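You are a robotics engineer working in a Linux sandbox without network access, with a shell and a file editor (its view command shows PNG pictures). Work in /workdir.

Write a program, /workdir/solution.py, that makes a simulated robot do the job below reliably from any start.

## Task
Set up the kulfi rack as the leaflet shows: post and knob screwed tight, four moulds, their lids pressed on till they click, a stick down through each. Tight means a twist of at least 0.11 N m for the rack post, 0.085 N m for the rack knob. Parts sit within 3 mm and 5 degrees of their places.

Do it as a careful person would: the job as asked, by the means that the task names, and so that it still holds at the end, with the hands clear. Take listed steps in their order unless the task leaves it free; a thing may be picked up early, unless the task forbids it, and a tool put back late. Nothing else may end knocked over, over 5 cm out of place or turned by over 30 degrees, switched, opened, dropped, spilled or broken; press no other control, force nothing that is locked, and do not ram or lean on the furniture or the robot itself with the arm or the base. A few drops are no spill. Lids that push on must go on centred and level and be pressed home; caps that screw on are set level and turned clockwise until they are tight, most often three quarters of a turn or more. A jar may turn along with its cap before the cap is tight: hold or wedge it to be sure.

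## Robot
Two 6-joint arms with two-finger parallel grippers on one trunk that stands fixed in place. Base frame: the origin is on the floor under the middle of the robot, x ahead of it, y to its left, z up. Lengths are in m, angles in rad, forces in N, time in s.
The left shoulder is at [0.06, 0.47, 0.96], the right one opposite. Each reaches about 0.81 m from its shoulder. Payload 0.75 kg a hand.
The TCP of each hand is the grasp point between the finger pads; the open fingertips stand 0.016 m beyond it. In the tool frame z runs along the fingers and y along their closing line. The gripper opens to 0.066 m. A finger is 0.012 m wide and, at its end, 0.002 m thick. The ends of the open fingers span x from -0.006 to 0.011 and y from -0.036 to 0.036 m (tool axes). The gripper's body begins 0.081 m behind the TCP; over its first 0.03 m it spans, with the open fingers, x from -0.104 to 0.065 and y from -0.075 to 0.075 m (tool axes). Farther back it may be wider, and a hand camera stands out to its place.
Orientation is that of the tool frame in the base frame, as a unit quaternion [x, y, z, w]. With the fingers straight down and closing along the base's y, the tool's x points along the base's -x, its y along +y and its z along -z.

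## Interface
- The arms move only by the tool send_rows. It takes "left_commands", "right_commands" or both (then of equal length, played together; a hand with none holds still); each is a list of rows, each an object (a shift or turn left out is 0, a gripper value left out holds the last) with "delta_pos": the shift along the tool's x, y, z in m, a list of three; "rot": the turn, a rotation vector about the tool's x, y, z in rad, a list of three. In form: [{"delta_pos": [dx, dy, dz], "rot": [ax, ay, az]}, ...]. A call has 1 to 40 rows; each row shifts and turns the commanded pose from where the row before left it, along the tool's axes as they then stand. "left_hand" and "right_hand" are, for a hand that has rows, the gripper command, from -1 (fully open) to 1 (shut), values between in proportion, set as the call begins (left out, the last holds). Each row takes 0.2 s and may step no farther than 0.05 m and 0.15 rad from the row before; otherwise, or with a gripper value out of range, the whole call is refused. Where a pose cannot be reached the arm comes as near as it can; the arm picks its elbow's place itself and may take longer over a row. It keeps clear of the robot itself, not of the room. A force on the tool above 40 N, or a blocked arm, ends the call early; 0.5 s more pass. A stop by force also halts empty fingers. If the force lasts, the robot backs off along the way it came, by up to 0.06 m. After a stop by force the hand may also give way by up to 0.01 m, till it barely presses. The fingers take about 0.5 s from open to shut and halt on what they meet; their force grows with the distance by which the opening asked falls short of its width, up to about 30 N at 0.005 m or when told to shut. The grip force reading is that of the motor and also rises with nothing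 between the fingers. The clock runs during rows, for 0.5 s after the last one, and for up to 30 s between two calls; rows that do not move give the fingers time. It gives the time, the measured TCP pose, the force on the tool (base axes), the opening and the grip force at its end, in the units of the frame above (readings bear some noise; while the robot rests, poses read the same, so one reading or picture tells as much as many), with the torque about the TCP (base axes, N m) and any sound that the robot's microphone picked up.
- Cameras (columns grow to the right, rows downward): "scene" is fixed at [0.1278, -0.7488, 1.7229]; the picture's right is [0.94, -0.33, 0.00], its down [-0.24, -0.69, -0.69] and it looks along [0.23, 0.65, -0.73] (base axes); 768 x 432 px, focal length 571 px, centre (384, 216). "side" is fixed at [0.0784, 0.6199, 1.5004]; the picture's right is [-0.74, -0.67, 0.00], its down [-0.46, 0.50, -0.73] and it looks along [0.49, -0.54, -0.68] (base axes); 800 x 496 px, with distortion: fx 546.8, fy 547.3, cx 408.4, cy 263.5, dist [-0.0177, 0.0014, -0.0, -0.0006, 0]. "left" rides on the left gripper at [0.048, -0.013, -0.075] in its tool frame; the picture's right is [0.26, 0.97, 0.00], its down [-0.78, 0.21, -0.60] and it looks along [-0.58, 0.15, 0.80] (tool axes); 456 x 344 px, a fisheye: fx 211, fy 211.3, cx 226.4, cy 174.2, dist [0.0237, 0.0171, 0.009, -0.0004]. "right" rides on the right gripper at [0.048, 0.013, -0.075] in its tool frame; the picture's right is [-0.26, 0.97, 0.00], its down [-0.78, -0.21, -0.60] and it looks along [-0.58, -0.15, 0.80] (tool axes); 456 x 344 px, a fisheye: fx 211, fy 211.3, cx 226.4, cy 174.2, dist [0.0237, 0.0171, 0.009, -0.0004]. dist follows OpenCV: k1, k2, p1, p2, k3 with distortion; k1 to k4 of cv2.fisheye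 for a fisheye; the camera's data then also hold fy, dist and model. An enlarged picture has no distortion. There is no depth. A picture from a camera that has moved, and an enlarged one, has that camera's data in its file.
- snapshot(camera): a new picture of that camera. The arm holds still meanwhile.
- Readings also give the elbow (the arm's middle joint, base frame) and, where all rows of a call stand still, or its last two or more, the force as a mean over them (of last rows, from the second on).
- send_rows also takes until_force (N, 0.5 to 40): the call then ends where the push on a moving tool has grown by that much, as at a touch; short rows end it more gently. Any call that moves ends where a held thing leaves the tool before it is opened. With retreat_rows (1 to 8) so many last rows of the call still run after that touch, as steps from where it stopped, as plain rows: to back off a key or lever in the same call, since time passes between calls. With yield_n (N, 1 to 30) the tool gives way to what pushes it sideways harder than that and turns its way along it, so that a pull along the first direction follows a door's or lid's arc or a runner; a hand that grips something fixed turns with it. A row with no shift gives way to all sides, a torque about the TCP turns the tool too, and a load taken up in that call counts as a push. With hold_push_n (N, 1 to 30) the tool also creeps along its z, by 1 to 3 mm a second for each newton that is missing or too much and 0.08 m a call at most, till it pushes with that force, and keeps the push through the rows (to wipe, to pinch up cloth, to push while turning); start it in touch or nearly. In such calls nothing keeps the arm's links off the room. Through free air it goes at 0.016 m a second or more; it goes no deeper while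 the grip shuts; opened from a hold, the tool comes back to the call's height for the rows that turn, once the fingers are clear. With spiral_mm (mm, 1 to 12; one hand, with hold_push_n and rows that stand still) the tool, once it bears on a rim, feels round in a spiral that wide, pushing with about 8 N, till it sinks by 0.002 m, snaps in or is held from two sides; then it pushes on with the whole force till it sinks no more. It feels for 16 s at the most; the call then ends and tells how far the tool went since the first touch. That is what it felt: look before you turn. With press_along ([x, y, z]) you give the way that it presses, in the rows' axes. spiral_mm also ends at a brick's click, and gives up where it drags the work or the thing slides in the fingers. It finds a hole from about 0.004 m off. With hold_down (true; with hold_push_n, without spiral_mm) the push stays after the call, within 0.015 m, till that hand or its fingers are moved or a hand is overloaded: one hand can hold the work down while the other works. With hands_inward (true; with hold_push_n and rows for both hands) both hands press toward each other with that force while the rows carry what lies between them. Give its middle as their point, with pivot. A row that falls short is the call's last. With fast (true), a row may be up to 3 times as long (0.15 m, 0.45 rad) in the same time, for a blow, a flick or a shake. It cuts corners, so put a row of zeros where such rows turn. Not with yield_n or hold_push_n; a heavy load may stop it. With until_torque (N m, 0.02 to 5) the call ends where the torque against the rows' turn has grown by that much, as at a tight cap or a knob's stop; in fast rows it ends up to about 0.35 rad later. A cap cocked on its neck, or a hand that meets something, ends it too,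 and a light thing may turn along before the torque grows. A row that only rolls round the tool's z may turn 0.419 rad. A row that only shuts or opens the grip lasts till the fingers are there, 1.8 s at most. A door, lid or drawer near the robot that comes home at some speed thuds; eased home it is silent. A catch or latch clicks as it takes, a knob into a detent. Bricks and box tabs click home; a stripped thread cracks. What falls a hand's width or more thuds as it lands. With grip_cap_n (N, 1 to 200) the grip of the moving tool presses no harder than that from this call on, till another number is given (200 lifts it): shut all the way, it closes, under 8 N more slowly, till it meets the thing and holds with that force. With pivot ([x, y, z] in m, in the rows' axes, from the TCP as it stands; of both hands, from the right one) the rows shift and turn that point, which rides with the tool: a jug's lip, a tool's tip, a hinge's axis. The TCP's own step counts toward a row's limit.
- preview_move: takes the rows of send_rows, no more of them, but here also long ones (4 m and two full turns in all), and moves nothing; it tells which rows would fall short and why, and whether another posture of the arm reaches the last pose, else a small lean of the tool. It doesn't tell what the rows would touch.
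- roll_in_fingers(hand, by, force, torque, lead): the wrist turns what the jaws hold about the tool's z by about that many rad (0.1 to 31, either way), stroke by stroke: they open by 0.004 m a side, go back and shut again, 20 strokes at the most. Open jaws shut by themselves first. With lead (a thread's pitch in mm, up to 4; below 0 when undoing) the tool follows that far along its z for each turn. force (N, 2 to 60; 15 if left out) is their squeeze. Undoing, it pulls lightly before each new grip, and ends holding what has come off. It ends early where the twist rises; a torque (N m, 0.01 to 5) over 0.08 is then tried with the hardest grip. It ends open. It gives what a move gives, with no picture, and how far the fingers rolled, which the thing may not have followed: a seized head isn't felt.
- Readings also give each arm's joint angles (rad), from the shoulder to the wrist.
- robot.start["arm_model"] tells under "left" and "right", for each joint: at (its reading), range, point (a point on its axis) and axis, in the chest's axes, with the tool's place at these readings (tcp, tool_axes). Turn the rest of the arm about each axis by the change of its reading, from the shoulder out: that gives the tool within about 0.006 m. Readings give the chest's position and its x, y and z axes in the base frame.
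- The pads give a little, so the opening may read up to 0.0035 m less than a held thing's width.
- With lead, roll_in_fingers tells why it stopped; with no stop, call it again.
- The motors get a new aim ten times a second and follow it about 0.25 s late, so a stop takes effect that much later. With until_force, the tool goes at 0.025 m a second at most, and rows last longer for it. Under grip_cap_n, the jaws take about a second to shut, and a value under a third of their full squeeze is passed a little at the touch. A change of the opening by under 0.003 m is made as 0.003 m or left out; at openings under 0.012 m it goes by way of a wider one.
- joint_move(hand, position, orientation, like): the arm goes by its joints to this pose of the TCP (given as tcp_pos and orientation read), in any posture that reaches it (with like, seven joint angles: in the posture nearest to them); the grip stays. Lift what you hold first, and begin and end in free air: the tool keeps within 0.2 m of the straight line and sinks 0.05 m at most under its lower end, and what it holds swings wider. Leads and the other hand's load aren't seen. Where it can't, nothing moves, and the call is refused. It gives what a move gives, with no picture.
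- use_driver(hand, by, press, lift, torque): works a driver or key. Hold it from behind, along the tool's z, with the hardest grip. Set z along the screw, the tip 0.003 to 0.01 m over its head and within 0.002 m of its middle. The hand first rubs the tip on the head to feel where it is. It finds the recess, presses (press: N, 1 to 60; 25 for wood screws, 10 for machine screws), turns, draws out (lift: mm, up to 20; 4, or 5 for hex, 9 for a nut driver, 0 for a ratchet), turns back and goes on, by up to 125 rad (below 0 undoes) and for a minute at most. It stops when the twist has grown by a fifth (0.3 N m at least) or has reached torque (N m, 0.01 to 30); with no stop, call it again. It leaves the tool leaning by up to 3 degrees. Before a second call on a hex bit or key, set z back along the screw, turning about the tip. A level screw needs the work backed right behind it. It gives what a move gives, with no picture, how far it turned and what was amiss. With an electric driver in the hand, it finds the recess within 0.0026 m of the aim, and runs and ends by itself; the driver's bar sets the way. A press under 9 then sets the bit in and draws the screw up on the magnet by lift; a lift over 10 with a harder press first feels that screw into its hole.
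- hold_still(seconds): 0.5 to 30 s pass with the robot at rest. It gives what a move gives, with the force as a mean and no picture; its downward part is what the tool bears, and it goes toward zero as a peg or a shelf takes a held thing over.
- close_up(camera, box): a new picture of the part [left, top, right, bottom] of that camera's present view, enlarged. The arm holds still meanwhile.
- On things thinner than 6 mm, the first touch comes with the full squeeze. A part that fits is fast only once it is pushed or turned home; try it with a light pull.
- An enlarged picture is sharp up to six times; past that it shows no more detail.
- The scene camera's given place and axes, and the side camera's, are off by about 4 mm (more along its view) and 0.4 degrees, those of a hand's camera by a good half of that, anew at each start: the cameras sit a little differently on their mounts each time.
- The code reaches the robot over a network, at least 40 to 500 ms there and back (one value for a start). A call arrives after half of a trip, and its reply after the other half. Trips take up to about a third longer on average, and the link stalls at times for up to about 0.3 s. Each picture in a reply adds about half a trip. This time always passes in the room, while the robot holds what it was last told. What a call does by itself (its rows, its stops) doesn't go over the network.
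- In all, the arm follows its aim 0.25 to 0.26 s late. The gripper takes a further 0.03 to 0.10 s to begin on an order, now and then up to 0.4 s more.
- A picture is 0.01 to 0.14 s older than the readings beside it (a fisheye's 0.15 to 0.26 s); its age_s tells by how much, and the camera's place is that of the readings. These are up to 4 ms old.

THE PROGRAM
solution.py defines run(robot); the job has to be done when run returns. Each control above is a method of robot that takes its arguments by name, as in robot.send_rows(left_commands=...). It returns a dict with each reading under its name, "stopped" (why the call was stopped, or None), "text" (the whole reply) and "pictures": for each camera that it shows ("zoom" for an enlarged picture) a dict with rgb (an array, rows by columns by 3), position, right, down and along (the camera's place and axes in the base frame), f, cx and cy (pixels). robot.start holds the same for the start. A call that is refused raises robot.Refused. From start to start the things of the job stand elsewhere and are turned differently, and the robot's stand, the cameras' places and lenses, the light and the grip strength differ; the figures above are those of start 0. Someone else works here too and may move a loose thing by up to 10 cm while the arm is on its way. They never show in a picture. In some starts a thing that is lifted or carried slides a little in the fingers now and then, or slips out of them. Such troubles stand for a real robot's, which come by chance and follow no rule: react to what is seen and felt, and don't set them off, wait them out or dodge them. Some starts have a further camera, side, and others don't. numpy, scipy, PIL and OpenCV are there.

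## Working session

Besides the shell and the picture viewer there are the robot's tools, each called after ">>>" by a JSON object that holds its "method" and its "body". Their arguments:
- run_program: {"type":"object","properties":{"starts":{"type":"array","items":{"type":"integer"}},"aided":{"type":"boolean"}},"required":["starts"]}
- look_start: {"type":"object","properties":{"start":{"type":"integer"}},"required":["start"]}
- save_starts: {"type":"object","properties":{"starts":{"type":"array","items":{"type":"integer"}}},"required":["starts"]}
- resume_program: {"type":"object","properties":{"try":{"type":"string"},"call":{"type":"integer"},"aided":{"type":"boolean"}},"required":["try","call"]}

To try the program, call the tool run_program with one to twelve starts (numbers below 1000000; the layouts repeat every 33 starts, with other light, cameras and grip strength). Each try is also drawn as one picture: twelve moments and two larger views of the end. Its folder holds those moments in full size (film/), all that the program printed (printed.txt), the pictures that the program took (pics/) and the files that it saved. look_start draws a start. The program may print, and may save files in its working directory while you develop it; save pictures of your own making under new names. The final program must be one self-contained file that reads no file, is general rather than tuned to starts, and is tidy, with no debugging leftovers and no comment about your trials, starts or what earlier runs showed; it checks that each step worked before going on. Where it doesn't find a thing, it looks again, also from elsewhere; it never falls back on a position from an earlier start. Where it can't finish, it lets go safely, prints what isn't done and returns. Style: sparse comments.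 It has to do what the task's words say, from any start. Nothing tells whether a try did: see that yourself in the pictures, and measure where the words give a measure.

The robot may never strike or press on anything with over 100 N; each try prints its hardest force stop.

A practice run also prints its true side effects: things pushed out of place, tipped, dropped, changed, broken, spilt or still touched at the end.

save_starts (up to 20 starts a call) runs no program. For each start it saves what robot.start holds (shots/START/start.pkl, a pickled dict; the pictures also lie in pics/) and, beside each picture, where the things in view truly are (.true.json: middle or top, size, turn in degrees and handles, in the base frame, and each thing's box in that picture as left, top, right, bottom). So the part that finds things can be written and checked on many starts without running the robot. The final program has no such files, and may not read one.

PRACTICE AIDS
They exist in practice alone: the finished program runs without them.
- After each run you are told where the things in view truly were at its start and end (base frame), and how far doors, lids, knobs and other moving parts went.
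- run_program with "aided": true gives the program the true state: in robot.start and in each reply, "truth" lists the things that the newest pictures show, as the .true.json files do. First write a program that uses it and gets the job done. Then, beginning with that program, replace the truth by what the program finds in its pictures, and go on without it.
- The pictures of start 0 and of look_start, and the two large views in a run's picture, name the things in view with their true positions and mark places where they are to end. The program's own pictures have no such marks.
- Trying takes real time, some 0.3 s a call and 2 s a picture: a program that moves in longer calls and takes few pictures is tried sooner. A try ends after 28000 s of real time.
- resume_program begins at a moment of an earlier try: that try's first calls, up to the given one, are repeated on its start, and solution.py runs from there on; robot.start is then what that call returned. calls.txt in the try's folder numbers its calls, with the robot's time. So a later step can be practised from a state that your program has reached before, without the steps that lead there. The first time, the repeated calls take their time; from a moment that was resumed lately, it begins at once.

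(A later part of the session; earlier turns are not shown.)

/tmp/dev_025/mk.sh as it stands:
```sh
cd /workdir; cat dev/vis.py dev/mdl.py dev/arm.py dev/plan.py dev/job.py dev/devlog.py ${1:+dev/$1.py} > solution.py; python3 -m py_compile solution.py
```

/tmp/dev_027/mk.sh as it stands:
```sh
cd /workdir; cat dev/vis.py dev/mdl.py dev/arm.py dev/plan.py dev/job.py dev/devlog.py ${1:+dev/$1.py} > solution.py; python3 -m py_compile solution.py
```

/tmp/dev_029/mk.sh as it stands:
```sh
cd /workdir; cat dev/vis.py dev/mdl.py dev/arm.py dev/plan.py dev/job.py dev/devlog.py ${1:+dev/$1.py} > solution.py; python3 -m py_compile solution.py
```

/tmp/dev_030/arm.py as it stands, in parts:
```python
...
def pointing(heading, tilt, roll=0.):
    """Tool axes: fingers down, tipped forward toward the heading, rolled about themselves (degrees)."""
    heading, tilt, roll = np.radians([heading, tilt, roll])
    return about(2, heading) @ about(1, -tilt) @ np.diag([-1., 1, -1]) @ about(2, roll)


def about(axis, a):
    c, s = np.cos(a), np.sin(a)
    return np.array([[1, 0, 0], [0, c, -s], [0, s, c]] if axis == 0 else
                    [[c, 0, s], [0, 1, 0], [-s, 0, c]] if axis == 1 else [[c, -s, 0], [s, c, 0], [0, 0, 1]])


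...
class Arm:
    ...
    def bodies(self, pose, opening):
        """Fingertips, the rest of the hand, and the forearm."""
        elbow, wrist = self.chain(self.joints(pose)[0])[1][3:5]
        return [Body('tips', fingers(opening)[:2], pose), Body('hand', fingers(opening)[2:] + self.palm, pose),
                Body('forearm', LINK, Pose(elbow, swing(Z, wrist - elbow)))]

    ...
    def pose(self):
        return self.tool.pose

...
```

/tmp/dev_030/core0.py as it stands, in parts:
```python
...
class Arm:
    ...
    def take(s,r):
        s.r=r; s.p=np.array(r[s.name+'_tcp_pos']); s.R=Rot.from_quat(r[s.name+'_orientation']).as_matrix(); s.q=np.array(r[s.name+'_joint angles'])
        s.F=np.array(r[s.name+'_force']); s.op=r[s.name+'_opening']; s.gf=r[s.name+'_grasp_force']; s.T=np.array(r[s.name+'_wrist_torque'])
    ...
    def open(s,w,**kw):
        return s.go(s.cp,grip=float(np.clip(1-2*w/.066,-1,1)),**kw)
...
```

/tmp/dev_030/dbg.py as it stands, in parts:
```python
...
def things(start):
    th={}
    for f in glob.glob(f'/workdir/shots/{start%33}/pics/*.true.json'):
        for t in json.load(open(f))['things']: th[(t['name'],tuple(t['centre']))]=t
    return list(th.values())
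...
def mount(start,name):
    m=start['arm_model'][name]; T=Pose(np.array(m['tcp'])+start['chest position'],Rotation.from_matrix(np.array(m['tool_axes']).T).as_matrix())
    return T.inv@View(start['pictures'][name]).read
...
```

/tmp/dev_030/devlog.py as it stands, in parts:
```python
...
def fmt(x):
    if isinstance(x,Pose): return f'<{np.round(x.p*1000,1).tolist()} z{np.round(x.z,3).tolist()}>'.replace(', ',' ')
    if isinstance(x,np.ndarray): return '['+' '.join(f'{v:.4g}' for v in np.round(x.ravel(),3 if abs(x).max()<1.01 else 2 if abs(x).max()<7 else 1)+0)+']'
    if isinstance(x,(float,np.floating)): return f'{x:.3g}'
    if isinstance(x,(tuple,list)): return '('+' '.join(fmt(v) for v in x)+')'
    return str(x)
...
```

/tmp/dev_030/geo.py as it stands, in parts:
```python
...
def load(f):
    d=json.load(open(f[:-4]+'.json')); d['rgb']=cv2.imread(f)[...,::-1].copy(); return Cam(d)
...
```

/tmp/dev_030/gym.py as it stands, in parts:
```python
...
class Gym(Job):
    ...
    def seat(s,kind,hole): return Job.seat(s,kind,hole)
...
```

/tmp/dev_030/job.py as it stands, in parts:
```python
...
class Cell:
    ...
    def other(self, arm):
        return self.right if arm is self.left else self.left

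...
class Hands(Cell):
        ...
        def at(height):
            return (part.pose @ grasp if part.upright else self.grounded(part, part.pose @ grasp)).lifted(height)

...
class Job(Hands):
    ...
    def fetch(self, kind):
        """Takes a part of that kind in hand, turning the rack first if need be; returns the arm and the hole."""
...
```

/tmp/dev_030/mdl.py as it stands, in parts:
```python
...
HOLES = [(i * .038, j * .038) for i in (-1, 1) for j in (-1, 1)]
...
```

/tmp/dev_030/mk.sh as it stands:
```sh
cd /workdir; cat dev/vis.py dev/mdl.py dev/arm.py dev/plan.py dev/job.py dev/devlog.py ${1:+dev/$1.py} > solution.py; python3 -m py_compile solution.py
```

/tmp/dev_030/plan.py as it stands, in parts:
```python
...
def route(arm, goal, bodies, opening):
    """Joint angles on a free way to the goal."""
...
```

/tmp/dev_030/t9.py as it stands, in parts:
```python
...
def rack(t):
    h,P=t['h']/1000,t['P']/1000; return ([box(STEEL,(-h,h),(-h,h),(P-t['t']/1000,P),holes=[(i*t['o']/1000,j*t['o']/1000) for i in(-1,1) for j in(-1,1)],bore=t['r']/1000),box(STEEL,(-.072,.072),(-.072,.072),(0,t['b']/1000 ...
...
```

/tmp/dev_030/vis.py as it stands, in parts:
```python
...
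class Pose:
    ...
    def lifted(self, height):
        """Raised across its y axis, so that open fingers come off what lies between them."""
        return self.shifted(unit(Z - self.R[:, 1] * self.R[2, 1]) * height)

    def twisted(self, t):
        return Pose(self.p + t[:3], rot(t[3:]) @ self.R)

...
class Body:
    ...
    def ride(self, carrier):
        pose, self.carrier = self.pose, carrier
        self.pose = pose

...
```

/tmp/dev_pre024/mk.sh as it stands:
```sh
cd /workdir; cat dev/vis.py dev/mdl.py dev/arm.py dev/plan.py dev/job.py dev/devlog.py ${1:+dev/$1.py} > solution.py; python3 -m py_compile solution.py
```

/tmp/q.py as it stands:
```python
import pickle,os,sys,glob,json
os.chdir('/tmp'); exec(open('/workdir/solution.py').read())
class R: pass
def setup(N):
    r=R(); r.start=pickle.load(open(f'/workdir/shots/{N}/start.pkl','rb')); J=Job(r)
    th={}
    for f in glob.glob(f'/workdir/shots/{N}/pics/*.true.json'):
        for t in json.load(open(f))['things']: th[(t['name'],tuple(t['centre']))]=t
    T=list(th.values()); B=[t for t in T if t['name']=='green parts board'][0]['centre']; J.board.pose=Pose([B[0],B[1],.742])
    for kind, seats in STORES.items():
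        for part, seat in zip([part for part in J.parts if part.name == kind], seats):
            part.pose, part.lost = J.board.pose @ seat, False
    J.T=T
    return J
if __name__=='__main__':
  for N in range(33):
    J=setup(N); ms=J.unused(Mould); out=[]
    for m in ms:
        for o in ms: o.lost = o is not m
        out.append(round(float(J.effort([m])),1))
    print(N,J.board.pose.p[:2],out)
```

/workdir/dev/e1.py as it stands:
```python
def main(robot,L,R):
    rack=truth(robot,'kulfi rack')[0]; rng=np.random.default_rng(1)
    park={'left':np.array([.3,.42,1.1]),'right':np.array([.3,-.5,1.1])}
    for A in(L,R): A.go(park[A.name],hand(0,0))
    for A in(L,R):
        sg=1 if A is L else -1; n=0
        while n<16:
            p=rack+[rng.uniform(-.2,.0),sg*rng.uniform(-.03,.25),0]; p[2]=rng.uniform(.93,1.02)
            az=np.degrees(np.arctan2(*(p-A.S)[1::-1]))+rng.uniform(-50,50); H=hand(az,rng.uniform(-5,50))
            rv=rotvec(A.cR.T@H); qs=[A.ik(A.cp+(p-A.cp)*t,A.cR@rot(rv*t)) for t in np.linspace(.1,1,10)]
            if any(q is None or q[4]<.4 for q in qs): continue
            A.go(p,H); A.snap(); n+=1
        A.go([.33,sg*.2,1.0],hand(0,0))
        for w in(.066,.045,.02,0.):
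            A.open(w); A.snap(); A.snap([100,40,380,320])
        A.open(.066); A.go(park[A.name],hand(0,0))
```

>>> {"method": "run_program", "body": {"starts": [1056,1057,1063,1064,1065,1070,1072,1073,1083,1085,1087,1088]}}

```text
start 1056: the program ran to its end; ended at 1193 s after 650 calls; force stops 0; side effects: none; picture: runs/030_start1056/film.png
truly, at the start (base frame, m): kulfi mould middle [0.486, 0.13, 0.775], turned -90.0 degrees; bamboo stick middle [0.579, -0.2, 0.809], turned -90.0 degrees; kulfi mould middle [0.486, 0.205, 0.775], turned -90.0 degrees; bamboo stick middle [0.579, -0.235, 0.809], turned -90.0 degrees; kulfi mould middle [0.486, 0.28, 0.775], turned -90.0 degrees; bamboo stick middle [0.579, -0.27, 0.809], turned -90.0 degrees; kulfi mould middle [0.486, 0.355, 0.775], turned -90.0 degrees; bamboo stick middle [0.579, -0.305, 0.809], turned -90.0 degrees; rack post middle [0.354, 0.18, 0.796], turned -90.0 degrees; rack knob middle [0.32, 0.293, 0.757], turned 126.0 degrees; mould lid middle [0.36, -0.067, 0.753], turned -95.0 degrees; mould lid middle [0.525, -0.241, 0.753], turned 152.0 degrees; mould lid middle [0.57, -0.376, 0.753], turned -75.0 degrees; mould lid middle [0.656, -0.266, 0.751], turned -172.0 degrees; kulfi rack middle [0.519, -0.02, 0.794], turned -90.0 degrees; green parts board middle [0.469, -0.02, 0.756], turned -90.0 degrees
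truly, at the end (base frame, m): kulfi mould middle [0.355, -0.066, 0.804], turned -78.0 degrees; bamboo stick middle [0.408, -0.161, 0.827], turned -10.0 degrees; kulfi mould middle [0.409, -0.16, 0.804], turned 1.0 degrees; bamboo stick middle [0.356, -0.066, 0.828], turned 178.0 degrees; kulfi mould middle [0.43, -0.087, 0.804], turned 119.0 degrees; bamboo stick middle [0.43, -0.087, 0.827], turned -31.0 degrees; kulfi mould middle [0.334, -0.139, 0.804], turned 30.0 degrees; bamboo stick middle [0.334, -0.14, 0.827], turned -7.0 degrees; rack post middle [0.381, -0.113, 0.893], turned 14.0 degrees; rack knob middle [0.381, -0.113, 0.953], turned -16.0 degrees; mould lid middle [0.355, -0.066, 0.853], turned 152.0 degrees; mould lid middle [0.409, -0.16, 0.853], turned -155.0 degrees; mould lid middle [0.43, -0.087, 0.853], turned -23.0 degrees; mould lid middle [0.334, -0.139, 0.853], turned -163.0 degrees; kulfi rack middle [0.381, -0.113, 0.794], turned 74.0 degrees
post: tight at 0.33 N m
knob: tight at 0.61 N m
stick 1: the stick has left the fingers
The kulfi rack is set up.

start 1057: the program ran to its end; ended at 1011 s after 595 calls; force stops 0; side effects: none; picture: runs/030_start1057/film.png
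truly, at the start (base frame, m): kulfi mould middle [0.486, 0.03, 0.775], turned -90.0 degrees; bamboo stick middle [0.579, -0.3, 0.809], turned -90.0 degrees; kulfi mould middle [0.486, 0.105, 0.775], turned -90.0 degrees; bamboo stick middle [0.579, -0.335, 0.809], turned -90.0 degrees; kulfi mould middle [0.486, 0.18, 0.775], turned -90.0 degrees; bamboo stick middle [0.579, -0.37, 0.809], turned -90.0 degrees; kulfi mould middle [0.486, 0.255, 0.775], turned -90.0 degrees; bamboo stick middle [0.579, -0.405, 0.809], turned -90.0 degrees; rack post middle [0.354, 0.08, 0.796], turned -90.0 degrees; rack knob middle [0.586, 0.248, 0.757], turned 98.0 degrees; mould lid middle [0.324, -0.468, 0.753], turned -102.0 degrees; mould lid middle [0.338, -0.368, 0.753], turned -56.0 degrees; mould lid middle [0.674, -0.246, 0.747], turned 178.0 degrees; mould lid middle [0.376, -0.173, 0.753], turned 74.0 degrees; kulfi rack middle [0.519, -0.12, 0.794], turned -90.0 degrees; green parts board middle [0.469, -0.12, 0.756], turned -90.0 degrees
truly, at the end (base frame, m): kulfi mould middle [0.381, -0.151, 0.804], turned -22.0 degrees; bamboo stick middle [0.42, -0.087, 0.827], turned 71.0 degrees; kulfi mould middle [0.358, -0.046, 0.804], turned 161.0 degrees; bamboo stick middle [0.381, -0.151, 0.828], turned -47.0 degrees; kulfi mould middle [0.318, -0.108, 0.804], turned -103.0 degrees; bamboo stick middle [0.318, -0.107, 0.827], turned -71.0 degrees; kulfi mould middle [0.421, -0.087, 0.804], turned -172.0 degrees; bamboo stick middle [0.358, -0.046, 0.828], turned -165.0 degrees; rack post middle [0.37, -0.098, 0.893], turned -65.0 degrees; rack knob middle [0.37, -0.098, 0.953], turned 78.0 degrees; mould lid middle [0.381, -0.151, 0.853], turned -80.0 degrees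; mould lid middle [0.358, -0.046, 0.853], turned -45.0 degrees; mould lid middle [0.318, -0.108, 0.853], turned -167.0 degrees; mould lid middle [0.421, -0.087, 0.853], turned 155.0 degrees; kulfi rack middle [0.37, -0.098, 0.794], turned -123.0 degrees; green parts board middle [0.469, -0.12, 0.756], turned -90.0 degrees
post: tight at 0.32 N m
knob: a knob has moved
knob: tight at 0.45 N m
The kulfi rack is set up.

start 1063: the program ran to its end; ended at 1260 s after 708 calls; force stops 0; side effects: none; picture: runs/030_start1063/film.png
truly, at the start (base frame, m): kulfi mould middle [0.486, 0.03, 0.775], turned -90.0 degrees; bamboo stick middle [0.579, -0.3, 0.809], turned -90.0 degrees; kulfi mould middle [0.486, 0.105, 0.775], turned -90.0 degrees; bamboo stick middle [0.579, -0.335, 0.809], turned -90.0 degrees; kulfi mould middle [0.486, 0.18, 0.775], turned -90.0 degrees; bamboo stick middle [0.579, -0.37, 0.809], turned -90.0 degrees; kulfi mould middle [0.486, 0.255, 0.775], turned -90.0 degrees; bamboo stick middle [0.579, -0.405, 0.809], turned -90.0 degrees; rack post middle [0.354, 0.08, 0.796], turned -90.0 degrees; rack knob middle [0.364, 0.243, 0.757], turned 70.0 degrees; mould lid middle [0.364, -0.181, 0.753], turned -26.0 degrees; mould lid middle [0.385, -0.056, 0.753], turned 132.0 degrees; mould lid middle [0.644, -0.343, 0.753], turned 88.0 degrees; mould lid middle [0.668, -0.219, 0.748], turned -1.0 degrees; kulfi rack middle [0.519, -0.12, 0.794], turned -90.0 degrees; green parts board middle [0.469, -0.12, 0.756], turned -90.0 degrees
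truly, at the end (base frame, m): kulfi mould middle [0.345, -0.087, 0.804], turned -155.0 degrees; bamboo stick middle [0.417, -0.111, 0.827], turned 70.0 degrees; kulfi mould middle [0.391, -0.183, 0.804], turned 7.0 degrees; bamboo stick middle [0.317, -0.158, 0.827], turned -169.0 degrees; kulfi mould middle [0.416, -0.111, 0.804], turned 78.0 degrees; bamboo stick middle [0.391, -0.182, 0.827], turned -53.0 degrees; kulfi mould middle [0.317, -0.158, 0.804], turned 25.0 degrees; bamboo stick middle [0.345, -0.088, 0.827], turned 161.0 degrees; rack post middle [0.367, -0.135, 0.893], turned 70.0 degrees; rack knob middle [0.367, -0.135, 0.953], turned 125.0 degrees; mould lid middle [0.416, -0.111, 0.853], turned 71.0 degrees; mould lid middle [0.317, -0.158, 0.853], turned 164.0 degrees; mould lid middle [0.345, -0.087, 0.853], turned 38.0 degrees; mould lid middle [0.391, -0.183, 0.853], turned 150.0 degrees; kulfi rack middle [0.367, -0.135, 0.794], turned 71.0 degrees; green parts board middle [0.469, -0.12, 0.756], turned -90.0 degrees
bringing the rack within reach: the lid is not where it was
post: tight at 0.23 N m
knob: the knob did not go in
knob: tight at 0.37 N m
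lid 3: the lid did not go in
stick 2: the fingers missed the stick
The kulfi rack is set up.

start 1064: the program ran to its end; ended at 989 s after 459 calls; force stops 0; side effects: none; picture: runs/030_start1064/film.png
truly, at the start (base frame, m): kulfi mould middle [0.436, 0.13, 0.775], turned -90.0 degrees; bamboo stick middle [0.529, -0.2, 0.809], turned -90.0 degrees; kulfi mould middle [0.436, 0.205, 0.775], turned -90.0 degrees; bamboo stick middle [0.529, -0.235, 0.809], turned -90.0 degrees; kulfi mould middle [0.436, 0.28, 0.775], turned -90.0 degrees; bamboo stick middle [0.529, -0.27, 0.809], turned -90.0 degrees; kulfi mould middle [0.436, 0.355, 0.775], turned -90.0 degrees; bamboo stick middle [0.529, -0.305, 0.809], turned -90.0 degrees; rack post middle [0.304, 0.18, 0.796], turned -90.0 degrees; rack knob middle [0.259, 0.117, 0.757], turned 135.0 degrees; mould lid middle [0.266, -0.284, 0.753], turned -179.0 degrees; mould lid middle [0.622, -0.161, 0.747], turned 121.0 degrees; mould lid middle [0.342, -0.332, 0.753], turned -99.0 degrees; mould lid middle [0.352, -0.092, 0.753], turned -8.0 degrees; kulfi rack middle [0.469, -0.02, 0.794], turned -90.0 degrees; green parts board middle [0.419, -0.02, 0.756], turned -90.0 degrees
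truly, at the end (base frame, m): kulfi mould middle [0.308, -0.068, 0.804], turned -64.0 degrees; bamboo stick middle [0.529, -0.2, 0.809], turned -90.0 degrees; kulfi mould middle [0.377, -0.035, 0.804], turned 162.0 degrees; bamboo stick middle [0.529, -0.235, 0.809], turned -90.0 degrees; kulfi mould middle [0.411, -0.101, 0.804], turned 72.0 degrees; bamboo stick middle [0.529, -0.27, 0.809], turned -90.0 degrees; kulfi mould middle [0.343, -0.135, 0.804], turned 11.0 degrees; bamboo stick middle [0.529, -0.305, 0.809], turned -90.0 degrees; rack post middle [0.359, -0.085, 0.893], turned -123.0 degrees; rack knob middle [0.359, -0.085, 0.953], turned 146.0 degrees; mould lid middle [0.308, -0.068, 0.853], turned 41.0 degrees; mould lid middle [0.343, -0.135, 0.853], turned 84.0 degrees; mould lid middle [0.411, -0.101, 0.853], turned -72.0 degrees; mould lid middle [0.377, -0.035, 0.853], turned -107.0 degrees; kulfi rack middle [0.359, -0.085, 0.794], turned -63.0 degrees
post: tight at 0.38 N m
knob: tight at 0.32 N m
stick 1: the right arm has no free way
stick 1: the right arm has no free way
stick 1: the right arm has no free way
stick 1: the right arm has no free way
stick 1: the right arm has no free way
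stick 1: the right arm has no free way
stick 1: the right arm has no free way
stick 1: the right arm has no free way
stick 1: the right arm has no free way
stick 1: the right arm has no free way
Not done: stick 1, stick 2, stick 3, stick 4

start 1065: the program ran to its end; ended at 1417 s after 774 calls; force stops 0; side effects: none; picture: runs/030_start1065/film.png
truly, at the start (base frame, m): kulfi mould middle [0.536, -0.02, 0.775], turned -90.0 degrees; bamboo stick middle [0.629, -0.35, 0.809], turned -90.0 degrees; kulfi mould middle [0.536, 0.055, 0.775], turned -90.0 degrees; bamboo stick middle [0.629, -0.385, 0.809], turned -90.0 degrees; kulfi mould middle [0.536, 0.13, 0.775], turned -90.0 degrees; bamboo stick middle [0.629, -0.42, 0.809], turned -90.0 degrees; kulfi mould middle [0.536, 0.205, 0.775], turned -90.0 degrees; bamboo stick middle [0.629, -0.455, 0.809], turned -90.0 degrees; rack post middle [0.404, 0.03, 0.796], turned -90.0 degrees; rack knob middle [0.373, 0.112, 0.757], turned 137.0 degrees; mould lid middle [0.598, -0.552, 0.753], turned -33.0 degrees; mould lid middle [0.397, -0.229, 0.753], turned -131.0 degrees; mould lid middle [0.393, -0.04, 0.753], turned 140.0 degrees; mould lid middle [0.71, -0.453, 0.749], turned 80.0 degrees; kulfi rack middle [0.569, -0.17, 0.794], turned -90.0 degrees; green parts board middle [0.519, -0.17, 0.756], turned -90.0 degrees
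truly, at the end (base frame, m): kulfi mould middle [0.409, -0.197, 0.804], turned -38.0 degrees; bamboo stick middle [0.408, -0.198, 0.828], turned -16.0 degrees; kulfi mould middle [0.362, -0.136, 0.804], turned -52.0 degrees; bamboo stick middle [0.47, -0.151, 0.828], turned -27.0 degrees; kulfi mould middle [0.422, -0.09, 0.804], turned -140.0 degrees; bamboo stick middle [0.422, -0.089, 0.827], turned -172.0 degrees; kulfi mould middle [0.469, -0.15, 0.804], turned 166.0 degrees; bamboo stick middle [0.362, -0.137, 0.827], turned -26.0 degrees; rack post middle [0.415, -0.143, 0.893], turned 7.0 degrees; rack knob middle [0.415, -0.143, 0.953], turned 40.0 degrees; mould lid middle [0.469, -0.15, 0.853], turned 84.0 degrees; mould lid middle [0.362, -0.136, 0.853], turned 154.0 degrees; mould lid middle [0.422, -0.09, 0.853], turned -30.0 degrees; mould lid middle [0.409, -0.197, 0.853], turned -139.0 degrees; kulfi rack middle [0.415, -0.143, 0.794], turned 127.0 degrees; green parts board middle [0.519, -0.17, 0.756], turned -90.0 degrees
post: tight at 0.25 N m
knob: tight at 0.53 N m
lid 4: the lid did not go in
lid 4: the lid has turned in the fingers
lid 4: the lid has turned in the fingers
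lid 4: the lid did not go in
lid 4: the right arm was stopped
The kulfi rack is set up.

start 1070: the program ran to its end; ended at 1044 s after 588 calls; force stops 0; side effects: none; picture: runs/030_start1070/film.png
truly, at the start (base frame, m): kulfi mould middle [0.386, 0.13, 0.775], turned -90.0 degrees; bamboo stick middle [0.479, -0.2, 0.809], turned -90.0 degrees; kulfi mould middle [0.386, 0.205, 0.775], turned -90.0 degrees; bamboo stick middle [0.479, -0.235, 0.809], turned -90.0 degrees; kulfi mould middle [0.386, 0.28, 0.775], turned -90.0 degrees; bamboo stick middle [0.479, -0.27, 0.809], turned -90.0 degrees; kulfi mould middle [0.386, 0.355, 0.775], turned -90.0 degrees; bamboo stick middle [0.479, -0.305, 0.809], turned -90.0 degrees; rack post middle [0.254, 0.18, 0.796], turned -90.0 degrees; rack knob middle [0.268, -0.068, 0.757], turned -58.0 degrees; mould lid middle [0.274, 0.086, 0.753], turned 23.0 degrees; mould lid middle [0.479, -0.379, 0.753], turned 135.0 degrees; mould lid middle [0.22, -0.361, 0.753], turned 115.0 degrees; mould lid middle [0.352, -0.387, 0.753], turned 22.0 degrees; kulfi rack middle [0.419, -0.02, 0.794], turned -90.0 degrees; green parts board middle [0.369, -0.02, 0.756], turned -90.0 degrees
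truly, at the end (base frame, m): kulfi mould middle [0.338, -0.046, 0.804], turned -87.0 degrees; bamboo stick middle [0.338, -0.045, 0.827], turned 167.0 degrees; kulfi mould middle [0.412, -0.063, 0.804], turned 122.0 degrees; bamboo stick middle [0.322, -0.12, 0.827], turned -51.0 degrees; kulfi mould middle [0.395, -0.137, 0.804], turned 32.0 degrees; bamboo stick middle [0.396, -0.136, 0.827], turned -33.0 degrees; kulfi mould middle [0.321, -0.12, 0.804], turned 32.0 degrees; bamboo stick middle [0.412, -0.062, 0.827], turned -17.0 degrees; rack post middle [0.365, -0.092, 0.893], turned 77.0 degrees; rack knob middle [0.365, -0.092, 0.953], turned -27.0 degrees; mould lid middle [0.412, -0.063, 0.853], turned 56.0 degrees; mould lid middle [0.338, -0.046, 0.853], turned 53.0 degrees; mould lid middle [0.321, -0.12, 0.853], turned -47.0 degrees; mould lid middle [0.395, -0.137, 0.853], turned -171.0 degrees; kulfi rack middle [0.365, -0.092, 0.794], turned 77.0 degrees; stock pot lid middle [0.704, -0.55, 0.944], turned -78.0 degrees
bringing the rack within reach: a knob has moved
post: tight at 0.48 N m
knob: tight at 0.29 N m
mould 1: the mould has turned in the fingers
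stick 4: the rack has shifted
The kulfi rack is set up.

start 1072: the program ran to its end; ended at 1278 s after 683 calls; force stops 0; side effects: none; picture: runs/030_start1072/film.png
truly, at the start (base frame, m): kulfi mould middle [0.436, 0.08, 0.775], turned -90.0 degrees; bamboo stick middle [0.529, -0.25, 0.809], turned -90.0 degrees; kulfi mould middle [0.436, 0.155, 0.775], turned -90.0 degrees; bamboo stick middle [0.529, -0.285, 0.809], turned -90.0 degrees; kulfi mould middle [0.436, 0.23, 0.775], turned -90.0 degrees; bamboo stick middle [0.529, -0.32, 0.809], turned -90.0 degrees; kulfi mould middle [0.436, 0.305, 0.775], turned -90.0 degrees; bamboo stick middle [0.529, -0.355, 0.809], turned -90.0 degrees; rack post middle [0.304, 0.13, 0.796], turned -90.0 degrees; rack knob middle [0.275, -0.03, 0.757], turned 52.0 degrees; mould lid middle [0.583, -0.37, 0.753], turned 73.0 degrees; mould lid middle [0.585, -0.246, 0.753], turned 31.0 degrees; mould lid middle [0.586, -0.093, 0.753], turned -176.0 degrees; mould lid middle [0.48, -0.351, 0.753], turned 12.0 degrees; kulfi rack middle [0.469, -0.07, 0.794], turned -90.0 degrees; green parts board middle [0.419, -0.07, 0.756], turned -90.0 degrees
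truly, at the end (base frame, m): kulfi mould middle [0.329, -0.051, 0.804], turned -75.0 degrees; bamboo stick middle [0.399, -0.073, 0.828], turned 85.0 degrees; kulfi mould middle [0.379, -0.146, 0.804], turned 106.0 degrees; bamboo stick middle [0.329, -0.051, 0.828], turned 157.0 degrees; kulfi mould middle [0.308, -0.124, 0.804], turned -21.0 degrees; bamboo stick middle [0.379, -0.146, 0.827], turned -33.0 degrees; kulfi mould middle [0.4, -0.073, 0.804], turned 72.0 degrees; bamboo stick middle [0.308, -0.123, 0.828], turned -41.0 degrees; rack post middle [0.354, -0.099, 0.893], turned -171.0 degrees; rack knob middle [0.354, -0.099, 0.953], turned 70.0 degrees; mould lid middle [0.308, -0.124, 0.853], turned -14.0 degrees; mould lid middle [0.379, -0.146, 0.853], turned 168.0 degrees; mould lid middle [0.329, -0.051, 0.853], turned 140.0 degrees; mould lid middle [0.4, -0.073, 0.853], turned -165.0 degrees; kulfi rack middle [0.354, -0.099, 0.794], turned -106.0 degrees
post: the post has left the fingers
post: tight at 0.35 N m
knob: a knob has moved
knob: tight at 0.34 N m
lid 3: the lid did not go in
The kulfi rack is set up.

start 1073: the program ran to its end; ended at 1007 s after 621 calls; force stops 1, the hardest at 40 N; side effects: none; picture: runs/030_start1073/film.png
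truly, at the start (base frame, m): kulfi mould middle [0.386, 0.13, 0.775], turned -90.0 degrees; bamboo stick middle [0.479, -0.2, 0.809], turned -90.0 degrees; kulfi mould middle [0.386, 0.205, 0.775], turned -90.0 degrees; bamboo stick middle [0.479, -0.235, 0.809], turned -90.0 degrees; kulfi mould middle [0.386, 0.28, 0.775], turned -90.0 degrees; bamboo stick middle [0.479, -0.27, 0.809], turned -90.0 degrees; kulfi mould middle [0.386, 0.355, 0.775], turned -90.0 degrees; bamboo stick middle [0.479, -0.305, 0.809], turned -90.0 degrees; rack post middle [0.254, 0.18, 0.796], turned -90.0 degrees; rack knob middle [0.258, 0.017, 0.757], turned -174.0 degrees; mould lid middle [0.47, -0.142, 0.753], turned 170.0 degrees; mould lid middle [0.535, -0.285, 0.753], turned -57.0 degrees; mould lid middle [0.424, -0.222, 0.753], turned 119.0 degrees; mould lid middle [0.394, -0.318, 0.753], turned 50.0 degrees; kulfi rack middle [0.419, -0.02, 0.794], turned -90.0 degrees; green parts board middle [0.369, -0.02, 0.756], turned -90.0 degrees
truly, at the end (base frame, m): kulfi mould middle [0.345, -0.035, 0.804], turned -61.0 degrees; bamboo stick middle [0.345, -0.034, 0.828], turned -166.0 degrees; kulfi mould middle [0.396, -0.129, 0.804], turned -2.0 degrees; bamboo stick middle [0.417, -0.055, 0.828], turned -68.0 degrees; kulfi mould middle [0.417, -0.056, 0.804], turned 88.0 degrees; bamboo stick middle [0.397, -0.128, 0.827], turned -34.0 degrees; kulfi mould middle [0.323, -0.108, 0.804], turned -8.0 degrees; bamboo stick middle [0.322, -0.108, 0.827], turned -71.0 degrees; rack post middle [0.369, -0.083, 0.893], turned 118.0 degrees; rack knob middle [0.369, -0.083, 0.953], turned 4.0 degrees; mould lid middle [0.417, -0.056, 0.853], turned -134.0 degrees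; mould lid middle [0.396, -0.129, 0.853], turned -91.0 degrees; mould lid middle [0.323, -0.108, 0.853], turned 72.0 degrees; mould lid middle [0.345, -0.035, 0.853], turned -43.0 degrees; stock pot lid middle [0.704, -0.55, 0.944], turned -78.0 degrees; kulfi rack middle [0.369, -0.083, 0.794], turned 74.0 degrees
post: tight at 0.25 N m
knob: tight at 0.51 N m
lid 1: the right arm was stopped
The kulfi rack is set up.

start 1083: the program ran to its end; ended at 1015 s after 666 calls; force stops 0; side effects: none; picture: runs/030_start1083/film.png
truly, at the start (base frame, m): kulfi mould middle [0.436, 0.08, 0.775], turned -90.0 degrees; bamboo stick middle [0.529, -0.25, 0.809], turned -90.0 degrees; kulfi mould middle [0.436, 0.155, 0.775], turned -90.0 degrees; bamboo stick middle [0.529, -0.285, 0.809], turned -90.0 degrees; kulfi mould middle [0.436, 0.23, 0.775], turned -90.0 degrees; bamboo stick middle [0.529, -0.32, 0.809], turned -90.0 degrees; kulfi mould middle [0.436, 0.305, 0.775], turned -90.0 degrees; bamboo stick middle [0.529, -0.355, 0.809], turned -90.0 degrees; rack post middle [0.304, 0.13, 0.796], turned -90.0 degrees; rack knob middle [0.267, 0.261, 0.757], turned 100.0 degrees; mould lid middle [0.525, -0.444, 0.753], turned -143.0 degrees; mould lid middle [0.361, -0.353, 0.753], turned 111.0 degrees; mould lid middle [0.536, 0.06, 0.753], turned 58.0 degrees; mould lid middle [0.33, -0.184, 0.753], turned -96.0 degrees; kulfi rack middle [0.469, -0.07, 0.794], turned -90.0 degrees; green parts board middle [0.419, -0.07, 0.756], turned -90.0 degrees
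truly, at the end (base frame, m): kulfi mould middle [0.311, -0.089, 0.804], turned -106.0 degrees; bamboo stick middle [0.312, -0.088, 0.827], turned 165.0 degrees; kulfi mould middle [0.378, -0.053, 0.804], turned -166.0 degrees; bamboo stick middle [0.415, -0.118, 0.827], turned -94.0 degrees; kulfi mould middle [0.415, -0.118, 0.804], turned 76.0 degrees; bamboo stick middle [0.348, -0.157, 0.827], turned -40.0 degrees; kulfi mould middle [0.349, -0.156, 0.804], turned -12.0 degrees; bamboo stick middle [0.377, -0.053, 0.827], turned -165.0 degrees; rack post middle [0.363, -0.105, 0.893], turned 29.0 degrees; rack knob middle [0.363, -0.105, 0.953], turned -66.0 degrees; mould lid middle [0.311, -0.089, 0.853], turned 171.0 degrees; mould lid middle [0.349, -0.156, 0.853], turned 84.0 degrees; mould lid middle [0.378, -0.053, 0.853], turned 14.0 degrees; mould lid middle [0.415, -0.118, 0.853], turned 16.0 degrees; kulfi rack middle [0.363, -0.105, 0.794], turned 29.0 degrees
post: tight at 0.23 N m
knob: tight at 0.41 N m
lid 2: the lid did not go in
lid 3: the lid did not go in
The kulfi rack is set up.

start 1085: the program ran to its end; ended at 1200 s after 674 calls; force stops 0; side effects: none; picture: runs/030_start1085/film.png
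truly, at the start (base frame, m): kulfi mould middle [0.436, 0.08, 0.775], turned -90.0 degrees; bamboo stick middle [0.529, -0.25, 0.809], turned -90.0 degrees; kulfi mould middle [0.436, 0.155, 0.775], turned -90.0 degrees; bamboo stick middle [0.529, -0.285, 0.809], turned -90.0 degrees; kulfi mould middle [0.436, 0.23, 0.775], turned -90.0 degrees; bamboo stick middle [0.529, -0.32, 0.809], turned -90.0 degrees; kulfi mould middle [0.436, 0.305, 0.775], turned -90.0 degrees; bamboo stick middle [0.529, -0.355, 0.809], turned -90.0 degrees; rack post middle [0.304, 0.13, 0.796], turned -90.0 degrees; rack knob middle [0.563, 0.172, 0.757], turned 35.0 degrees; mould lid middle [0.447, -0.308, 0.753], turned 174.0 degrees; mould lid middle [0.26, -0.161, 0.753], turned 56.0 degrees; mould lid middle [0.525, -0.433, 0.753], turned -164.0 degrees; mould lid middle [0.33, -0.06, 0.753], turned 107.0 degrees; kulfi rack middle [0.469, -0.07, 0.794], turned -90.0 degrees; green parts board middle [0.419, -0.07, 0.756], turned -90.0 degrees
truly, at the end (base frame, m): kulfi mould middle [0.372, -0.055, 0.804], turned -178.0 degrees; bamboo stick middle [0.371, -0.055, 0.827], turned -42.0 degrees; kulfi mould middle [0.425, -0.147, 0.804], turned 64.0 degrees; bamboo stick middle [0.424, -0.147, 0.827], turned -78.0 degrees; kulfi mould middle [0.445, -0.074, 0.804], turned 117.0 degrees; bamboo stick middle [0.352, -0.131, 0.827], turned -32.0 degrees; kulfi mould middle [0.353, -0.13, 0.804], turned 32.0 degrees; bamboo stick middle [0.446, -0.074, 0.827], turned -62.0 degrees; rack post middle [0.398, -0.101, 0.893], turned 15.0 degrees; rack knob middle [0.398, -0.101, 0.953], turned -129.0 degrees; mould lid middle [0.445, -0.074, 0.853], turned -111.0 degrees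; mould lid middle [0.425, -0.147, 0.853], turned 71.0 degrees; mould lid middle [0.353, -0.13, 0.853], turned 167.0 degrees; mould lid middle [0.372, -0.055, 0.853], turned -14.0 degrees; kulfi rack middle [0.398, -0.101, 0.794], turned 75.0 degrees
post: tight at 0.34 N m
knob: tight at 0.40 N m
lid 1: the lid did not go in
lid 4: the lid did not go in
stick 4: the rack has shifted
The kulfi rack is set up.

start 1087: the program ran to its end; ended at 1092 s after 612 calls; force stops 0; side effects: none; picture: runs/030_start1087/film.png
truly, at the start (base frame, m): kulfi mould middle [0.436, 0.03, 0.775], turned -90.0 degrees; bamboo stick middle [0.529, -0.3, 0.809], turned -90.0 degrees; kulfi mould middle [0.436, 0.105, 0.775], turned -90.0 degrees; bamboo stick middle [0.529, -0.335, 0.809], turned -90.0 degrees; kulfi mould middle [0.436, 0.18, 0.775], turned -90.0 degrees; bamboo stick middle [0.529, -0.37, 0.809], turned -90.0 degrees; kulfi mould middle [0.436, 0.255, 0.775], turned -90.0 degrees; bamboo stick middle [0.529, -0.405, 0.809], turned -90.0 degrees; rack post middle [0.304, 0.08, 0.796], turned -90.0 degrees; rack knob middle [0.269, -0.015, 0.757], turned 68.0 degrees; mould lid middle [0.392, -0.5, 0.753], turned -38.0 degrees; mould lid middle [0.363, -0.372, 0.753], turned 178.0 degrees; mould lid middle [0.325, -0.105, 0.753], turned 84.0 degrees; mould lid middle [0.341, -0.256, 0.753], turned 34.0 degrees; kulfi rack middle [0.469, -0.12, 0.794], turned -90.0 degrees; green parts board middle [0.419, -0.12, 0.756], turned -90.0 degrees
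truly, at the end (base frame, m): kulfi mould middle [0.305, -0.106, 0.804], turned -102.0 degrees; bamboo stick middle [0.376, -0.074, 0.827], turned -83.0 degrees; kulfi mould middle [0.375, -0.073, 0.804], turned -169.0 degrees; bamboo stick middle [0.337, -0.174, 0.827], turned -19.0 degrees; kulfi mould middle [0.338, -0.175, 0.804], turned -19.0 degrees; bamboo stick middle [0.305, -0.106, 0.827], turned 177.0 degrees; kulfi mould middle [0.407, -0.143, 0.804], turned 106.0 degrees; bamboo stick middle [0.408, -0.143, 0.827], turned -3.0 degrees; rack post middle [0.357, -0.125, 0.893], turned 71.0 degrees; rack knob middle [0.357, -0.125, 0.953], turned -159.0 degrees; mould lid middle [0.375, -0.073, 0.853], turned -172.0 degrees; mould lid middle [0.305, -0.106, 0.853], turned 76.0 degrees; mould lid middle [0.407, -0.143, 0.853], turned 168.0 degrees; mould lid middle [0.338, -0.175, 0.853], turned 18.0 degrees; kulfi rack middle [0.357, -0.125, 0.794], turned 26.0 degrees; green parts board middle [0.419, -0.12, 0.756], turned -90.0 degrees
post: tight at 0.44 N m
knob: tight at 0.41 N m
mould 1: the mould has left the fingers
The kulfi rack is set up.

start 1088: the program ran to its end; ended at 1197 s after 650 calls; force stops 0; side effects: none; picture: runs/030_start1088/film.png
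truly, at the start (base frame, m): kulfi mould middle [0.436, 0.08, 0.775], turned -90.0 degrees; bamboo stick middle [0.529, -0.25, 0.809], turned -90.0 degrees; kulfi mould middle [0.436, 0.155, 0.775], turned -90.0 degrees; bamboo stick middle [0.529, -0.285, 0.809], turned -90.0 degrees; kulfi mould middle [0.436, 0.23, 0.775], turned -90.0 degrees; bamboo stick middle [0.529, -0.32, 0.809], turned -90.0 degrees; kulfi mould middle [0.436, 0.305, 0.775], turned -90.0 degrees; bamboo stick middle [0.529, -0.355, 0.809], turned -90.0 degrees; rack post middle [0.304, 0.13, 0.796], turned -90.0 degrees; rack knob middle [0.245, 0.069, 0.757], turned 8.0 degrees; mould lid middle [0.338, -0.426, 0.753], turned -25.0 degrees; mould lid middle [0.442, -0.242, 0.753], turned 161.0 degrees; mould lid middle [0.55, -0.419, 0.753], turned 179.0 degrees; mould lid middle [0.597, -0.304, 0.753], turned 147.0 degrees; kulfi rack middle [0.469, -0.07, 0.794], turned -90.0 degrees; green parts board middle [0.419, -0.07, 0.756], turned -90.0 degrees
truly, at the end (base frame, m): kulfi mould middle [0.339, -0.057, 0.804], turned -165.0 degrees; bamboo stick middle [0.34, -0.057, 0.827], turned 3.0 degrees; kulfi mould middle [0.391, -0.151, 0.804], turned 27.0 degrees; bamboo stick middle [0.391, -0.152, 0.828], turned -79.0 degrees; kulfi mould middle [0.413, -0.077, 0.804], turned 83.0 degrees; bamboo stick middle [0.414, -0.077, 0.828], turned 88.0 degrees; kulfi mould middle [0.32, -0.129, 0.804], turned 29.0 degrees; bamboo stick middle [0.321, -0.129, 0.827], turned -74.0 degrees; rack post middle [0.365, -0.104, 0.893], turned 117.0 degrees; rack knob middle [0.365, -0.104, 0.953], turned 174.0 degrees; mould lid middle [0.391, -0.151, 0.853], turned 166.0 degrees; mould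 lid middle [0.339, -0.057, 0.853], turned 69.0 degrees; mould lid middle [0.413, -0.077, 0.853], turned -123.0 degrees; mould lid middle [0.32, -0.129, 0.853], turned 70.0 degrees; kulfi rack middle [0.365, -0.104, 0.794], turned 74.0 degrees
post: the post did not go in
post: the post did not go in
post: the rack has shifted
post: tight at 0.50 N m
knob: tight at 0.49 N m
stick 1: the stick did not go in
The kulfi rack is set up.
```

```bash
cd /workdir; ls runs/030_start1064 runs/030_start1064/pics | head -20; ls runs/030_start1064/pics | tail -5; tail -22 runs/030_start1064/calls.txt | cut -c1-260
```

```text
runs/030_start1064:
calls.txt
film
film.png
pics
printed.txt
solution.py

runs/030_start1064/pics:
000_left.json
000_left.png
000_right.json
000_right.png
000_scene.json
000_scene.png
000_side.json
000_side.png
005_right.json
005_right.png
006_right.json
503_right.png
504_zoom.json
504_zoom.png
512_zoom.json
512_zoom.png
438 938.4 s close_up
439 940.2 s send_rows
440 940.7 s snapshot
441 941.4 s close_up
442 943.0 s send_rows
443 943.6 s snapshot
444 944.3 s close_up
445 945.1 s close_up
446 946.7 s send_rows
447 950.2 s send_rows
448 950.7 s snapshot
449 951.4 s close_up
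450 953.6 s send_rows
451 955.5 s send_rows
452 957.4 s send_rows
453 959.4 s send_rows
454 961.4 s send_rows
455 963.3 s send_rows
456 965.9 s send_rows
457 966.4 s close_up
458 974.2 s send_rows
459 988.5 s send_rows
```

View /workdir/runs/030_start1064/film.png

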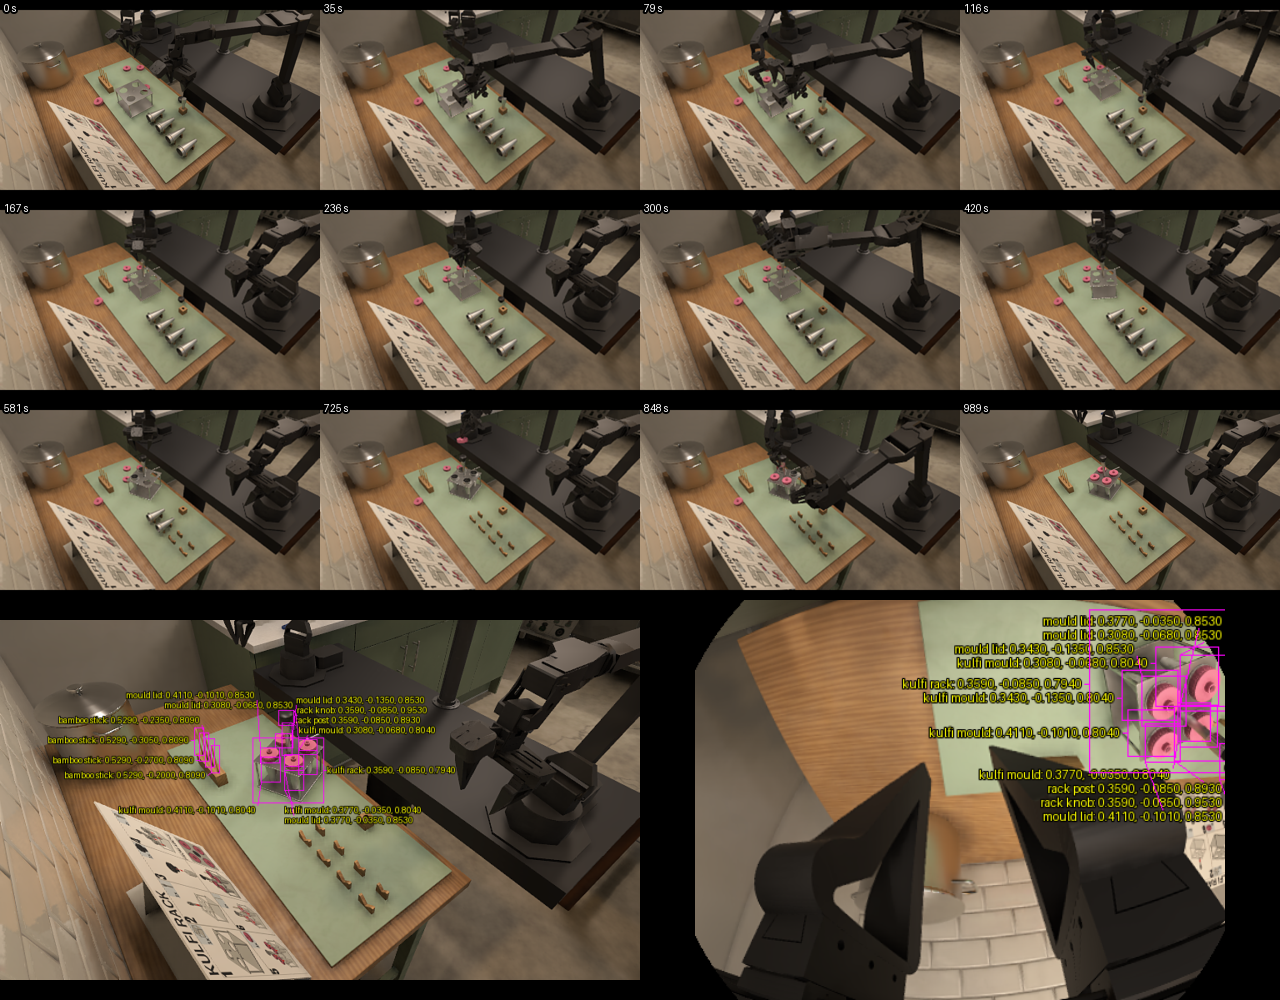

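```bash
cd /workdir; cat runs/030_start1064/pics/503_right.json; echo; cat runs/030_start1064/pics/512_zoom.json; echo; ls runs/030_start1064/film; sh dev/mk.sh; cat > /tmp/t_n.py <<'EOF'
exec(open('/tmp/q.py').read().split("if __name__")[0])
LOG=sys.stdout if 'sys' in dir() else None
J=setup(8); J.rack.lost=False
M=np.array([[.308,-.068],[.377,-.035],[.411,-.101],[.343,-.135]]); c=M.mean(0); a=np.arctan2(*(M[0]-c)[::-1])-np.pi/4
J.rack.pose=Pose([*c,.742],about(2,a)); J.spot=J.rack.pose.p
for kind in Post,Knob,Mould,Lid:
    for part,hole in zip([p for p in J.parts if isinstance(p,kind)],[(0,0)] if kind in(Post,Knob) else HOLES):
        part.pose=J.seat(kind,hole); part.lost=False; part.hole=hole; part.ride(J.rack)
pic=json.load(open('/workdir/runs/030_start1064/pics/503_right.json'))
cam=Pose(pic['position'],np.array([pic['right'],pic['down'],pic['along']]).T)
R=J.right; at=(cam@R.mount.inv); print(fmt(at))
R.take(at.lifted(.035)); R.opening=.028
L=J.left; L.take(Pose([.3,.42,1.04],pointing(-10,10)))
def go(arm,goal,opening=None,then=(),rank=2):
    print('go',arm.name,fmt(goal),opening); w=max(opening or 0,arm.opening)
    p=route(arm,goal,J.things([arm.part])+J.other(arm).bodies(J.other(arm).pose,.066),w); print(p and len(p)); raise SystemExit
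J.go=go; J.fetch(Stick)
EOF
python3 /tmp/t_n.py
```

```text
{"position": [0.2524, -0.1447, 0.9037], "right": [0.0695, 0.9822, 0.1749], "down": [0.2613, -0.1871, 0.9469], "along": [0.9627, -0.0201, -0.2696], "f": 211.0, "cx": 226.4, "cy": 174.2, "fy": 211.3, "dist": [0.0237, 0.0171, 0.009, -0.0004], "model": "fisheye", "age_s": 0.169}
{"position": [0.2942, 0.0787, 0.9008], "right": [0.9549, 0.2322, -0.1852], "down": [0.1324, 0.2253, 0.9652], "along": [0.2658, -0.9462, 0.1845], "f": 699.9, "cx": 237.6, "cy": 526.4, "age_s": 0.208}
00_0s.png
01_35s.png
02_79s.png
03_116s.png
04_167s.png
05_236s.png
06_300s.png
07_420s.png
08_581s.png
09_725s.png
10_848s.png
11_989s.png
<[337.1 -144.4 874.2] z[0.617 0.096 -0.781]>
plan Stick right 0.0228 ((0.2 r) (0 r) (1.3 r) (0 r))
go right <[527.7 -198.7 923.2] z[0.354 -0.354 -0.866]> 0.025
14
```

```bash
cd /workdir; python3 - <<'EOF'
s=open('/tmp/t_n.py').read()
s=s[:s.index('def go(')]+'''
rng=np.random.default_rng(1)
class Stop(Exception): pass
def go(arm,goal,opening=None,then=(),rank=2):
    w=max(opening or 0,arm.opening)
    p=route(arm,goal,J.things([arm.part])+J.other(arm).bodies(J.other(arm).pose,.066),w); print(fmt(arm.pose),fmt(goal),p and len(p)); raise Stop
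J.go=go
r0=J.rack.pose
for i in range(24):
    R.take(at.lifted(.03).twisted(rng.normal(0,[.003]*3+[.03]*3))); J.rack.pose=r0.twisted(rng.normal(0,[.002,.002,0,0,0,.03]))
    try: J.fetch(Stick)
    except Stop: pass
'''
open('/tmp/t_n2.py','w').write(s.replace("LOG=sys.stdout if 'sys' in dir() else None","_l=log; log=lambda *a: print(*map(fmt,a)) if a[0]=='no way' else 0"))
EOF
python3 /tmp/t_n2.py
```

```text
<[337.1 -144.4 874.2] z[0.617 0.096 -0.781]>
<[338.3 -142.5 905.2] z[0.594 0.073 -0.801]> <[527.7 -198.7 923.2] z[0.354 -0.354 -0.866]> 14
<[335.0 -145.4 902.8] z[0.617 0.104 -0.78]> <[527.7 -198.7 923.2] z[0.354 -0.354 -0.866]> 18
<[329.1 -150.6 903.7] z[0.611 0.09 -0.786]> <[527.7 -198.7 923.2] z[0.354 -0.354 -0.866]> 20
<[335.7 -149.9 904.7] z[0.647 0.085 -0.758]> <[529.0 -200.4 923.4] z[0.0 0.342 -0.94]> 28
<[339.0 -142.3 905.2] z[0.601 0.067 -0.797]> <[527.7 -198.7 923.2] z[0.354 -0.354 -0.866]> 16
<[337.4 -144.1 901.3] z[0.613 0.061 -0.788]> <[524.6 -198.8 922.1] z[0.74 -0.198 -0.643]> 11
<[334.8 -142.7 905.0] z[0.629 0.089 -0.772]> <[529.0 -200.4 923.4] z[0.0 0.342 -0.94]> 26
<[339.9 -142.9 902.3] z[0.605 0.104 -0.789]> <[527.7 -198.7 923.2] z[0.354 -0.354 -0.866]> 18
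<[336.8 -144.8 899.9] z[0.629 0.12 -0.768]> <[524.6 -198.8 922.1] z[0.74 -0.198 -0.643]> 19
<[342.5 -145.3 902.1] z[0.618 0.115 -0.777]> <[527.7 -198.7 923.2] z[0.354 -0.354 -0.866]> 19
<[341.8 -149.5 896.8] z[0.558 0.093 -0.824]> <[524.6 -198.8 922.1] z[0.74 -0.198 -0.643]> 15
<[336.0 -144.1 903.7] z[0.626 0.058 -0.777]> <[529.0 -200.4 923.4] z[0.0 0.342 -0.94]> 25
<[338.7 -146.2 903.5] z[0.613 0.084 -0.785]> <[527.7 -198.7 923.2] z[0.354 -0.354 -0.866]> 18
<[333.7 -144.4 897.8] z[0.596 0.091 -0.798]> <[527.7 -198.7 923.2] z[0.354 -0.354 -0.866]> 24
<[335.4 -145.3 904.0] z[0.617 0.102 -0.78]> <[524.6 -198.8 922.1] z[0.74 -0.198 -0.643]> 11
<[338.7 -144.4 901.4] z[0.6 0.143 -0.787]> <[527.7 -198.7 923.2] z[0.354 -0.354 -0.866]> 19
<[340.1 -153.1 904.3] z[0.59 0.06 -0.805]> <[527.7 -198.7 923.2] z[0.354 -0.354 -0.866]> 17
<[335.2 -145.0 900.4] z[0.64 0.133 -0.757]> <[529.0 -200.4 923.4] z[0.0 0.342 -0.94]> 27
<[335.9 -145.5 903.2] z[0.621 0.111 -0.776]> <[527.7 -198.7 923.2] z[0.354 -0.354 -0.866]> 18
<[333.8 -147.2 905.3] z[0.631 0.067 -0.773]> <[529.0 -200.4 923.4] z[0.0 0.342 -0.94]> 36
<[337.5 -145.5 904.8] z[0.574 0.047 -0.817]> <[524.6 -198.8 922.1] z[0.74 -0.198 -0.643]> 11
<[338.0 -147.2 906.2] z[0.637 0.086 -0.766]> <[529.0 -200.4 923.4] z[0.0 0.342 -0.94]> 25
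<[337.3 -149.0 904.3] z[0.598 0.078 -0.798]> <[524.6 -198.8 922.1] z[0.74 -0.198 -0.643]> 11
<[339.8 -145.0 898.9] z[0.598 0.102 -0.795]> <[524.6 -198.8 922.1] z[0.74 -0.198 -0.643]> 11
```

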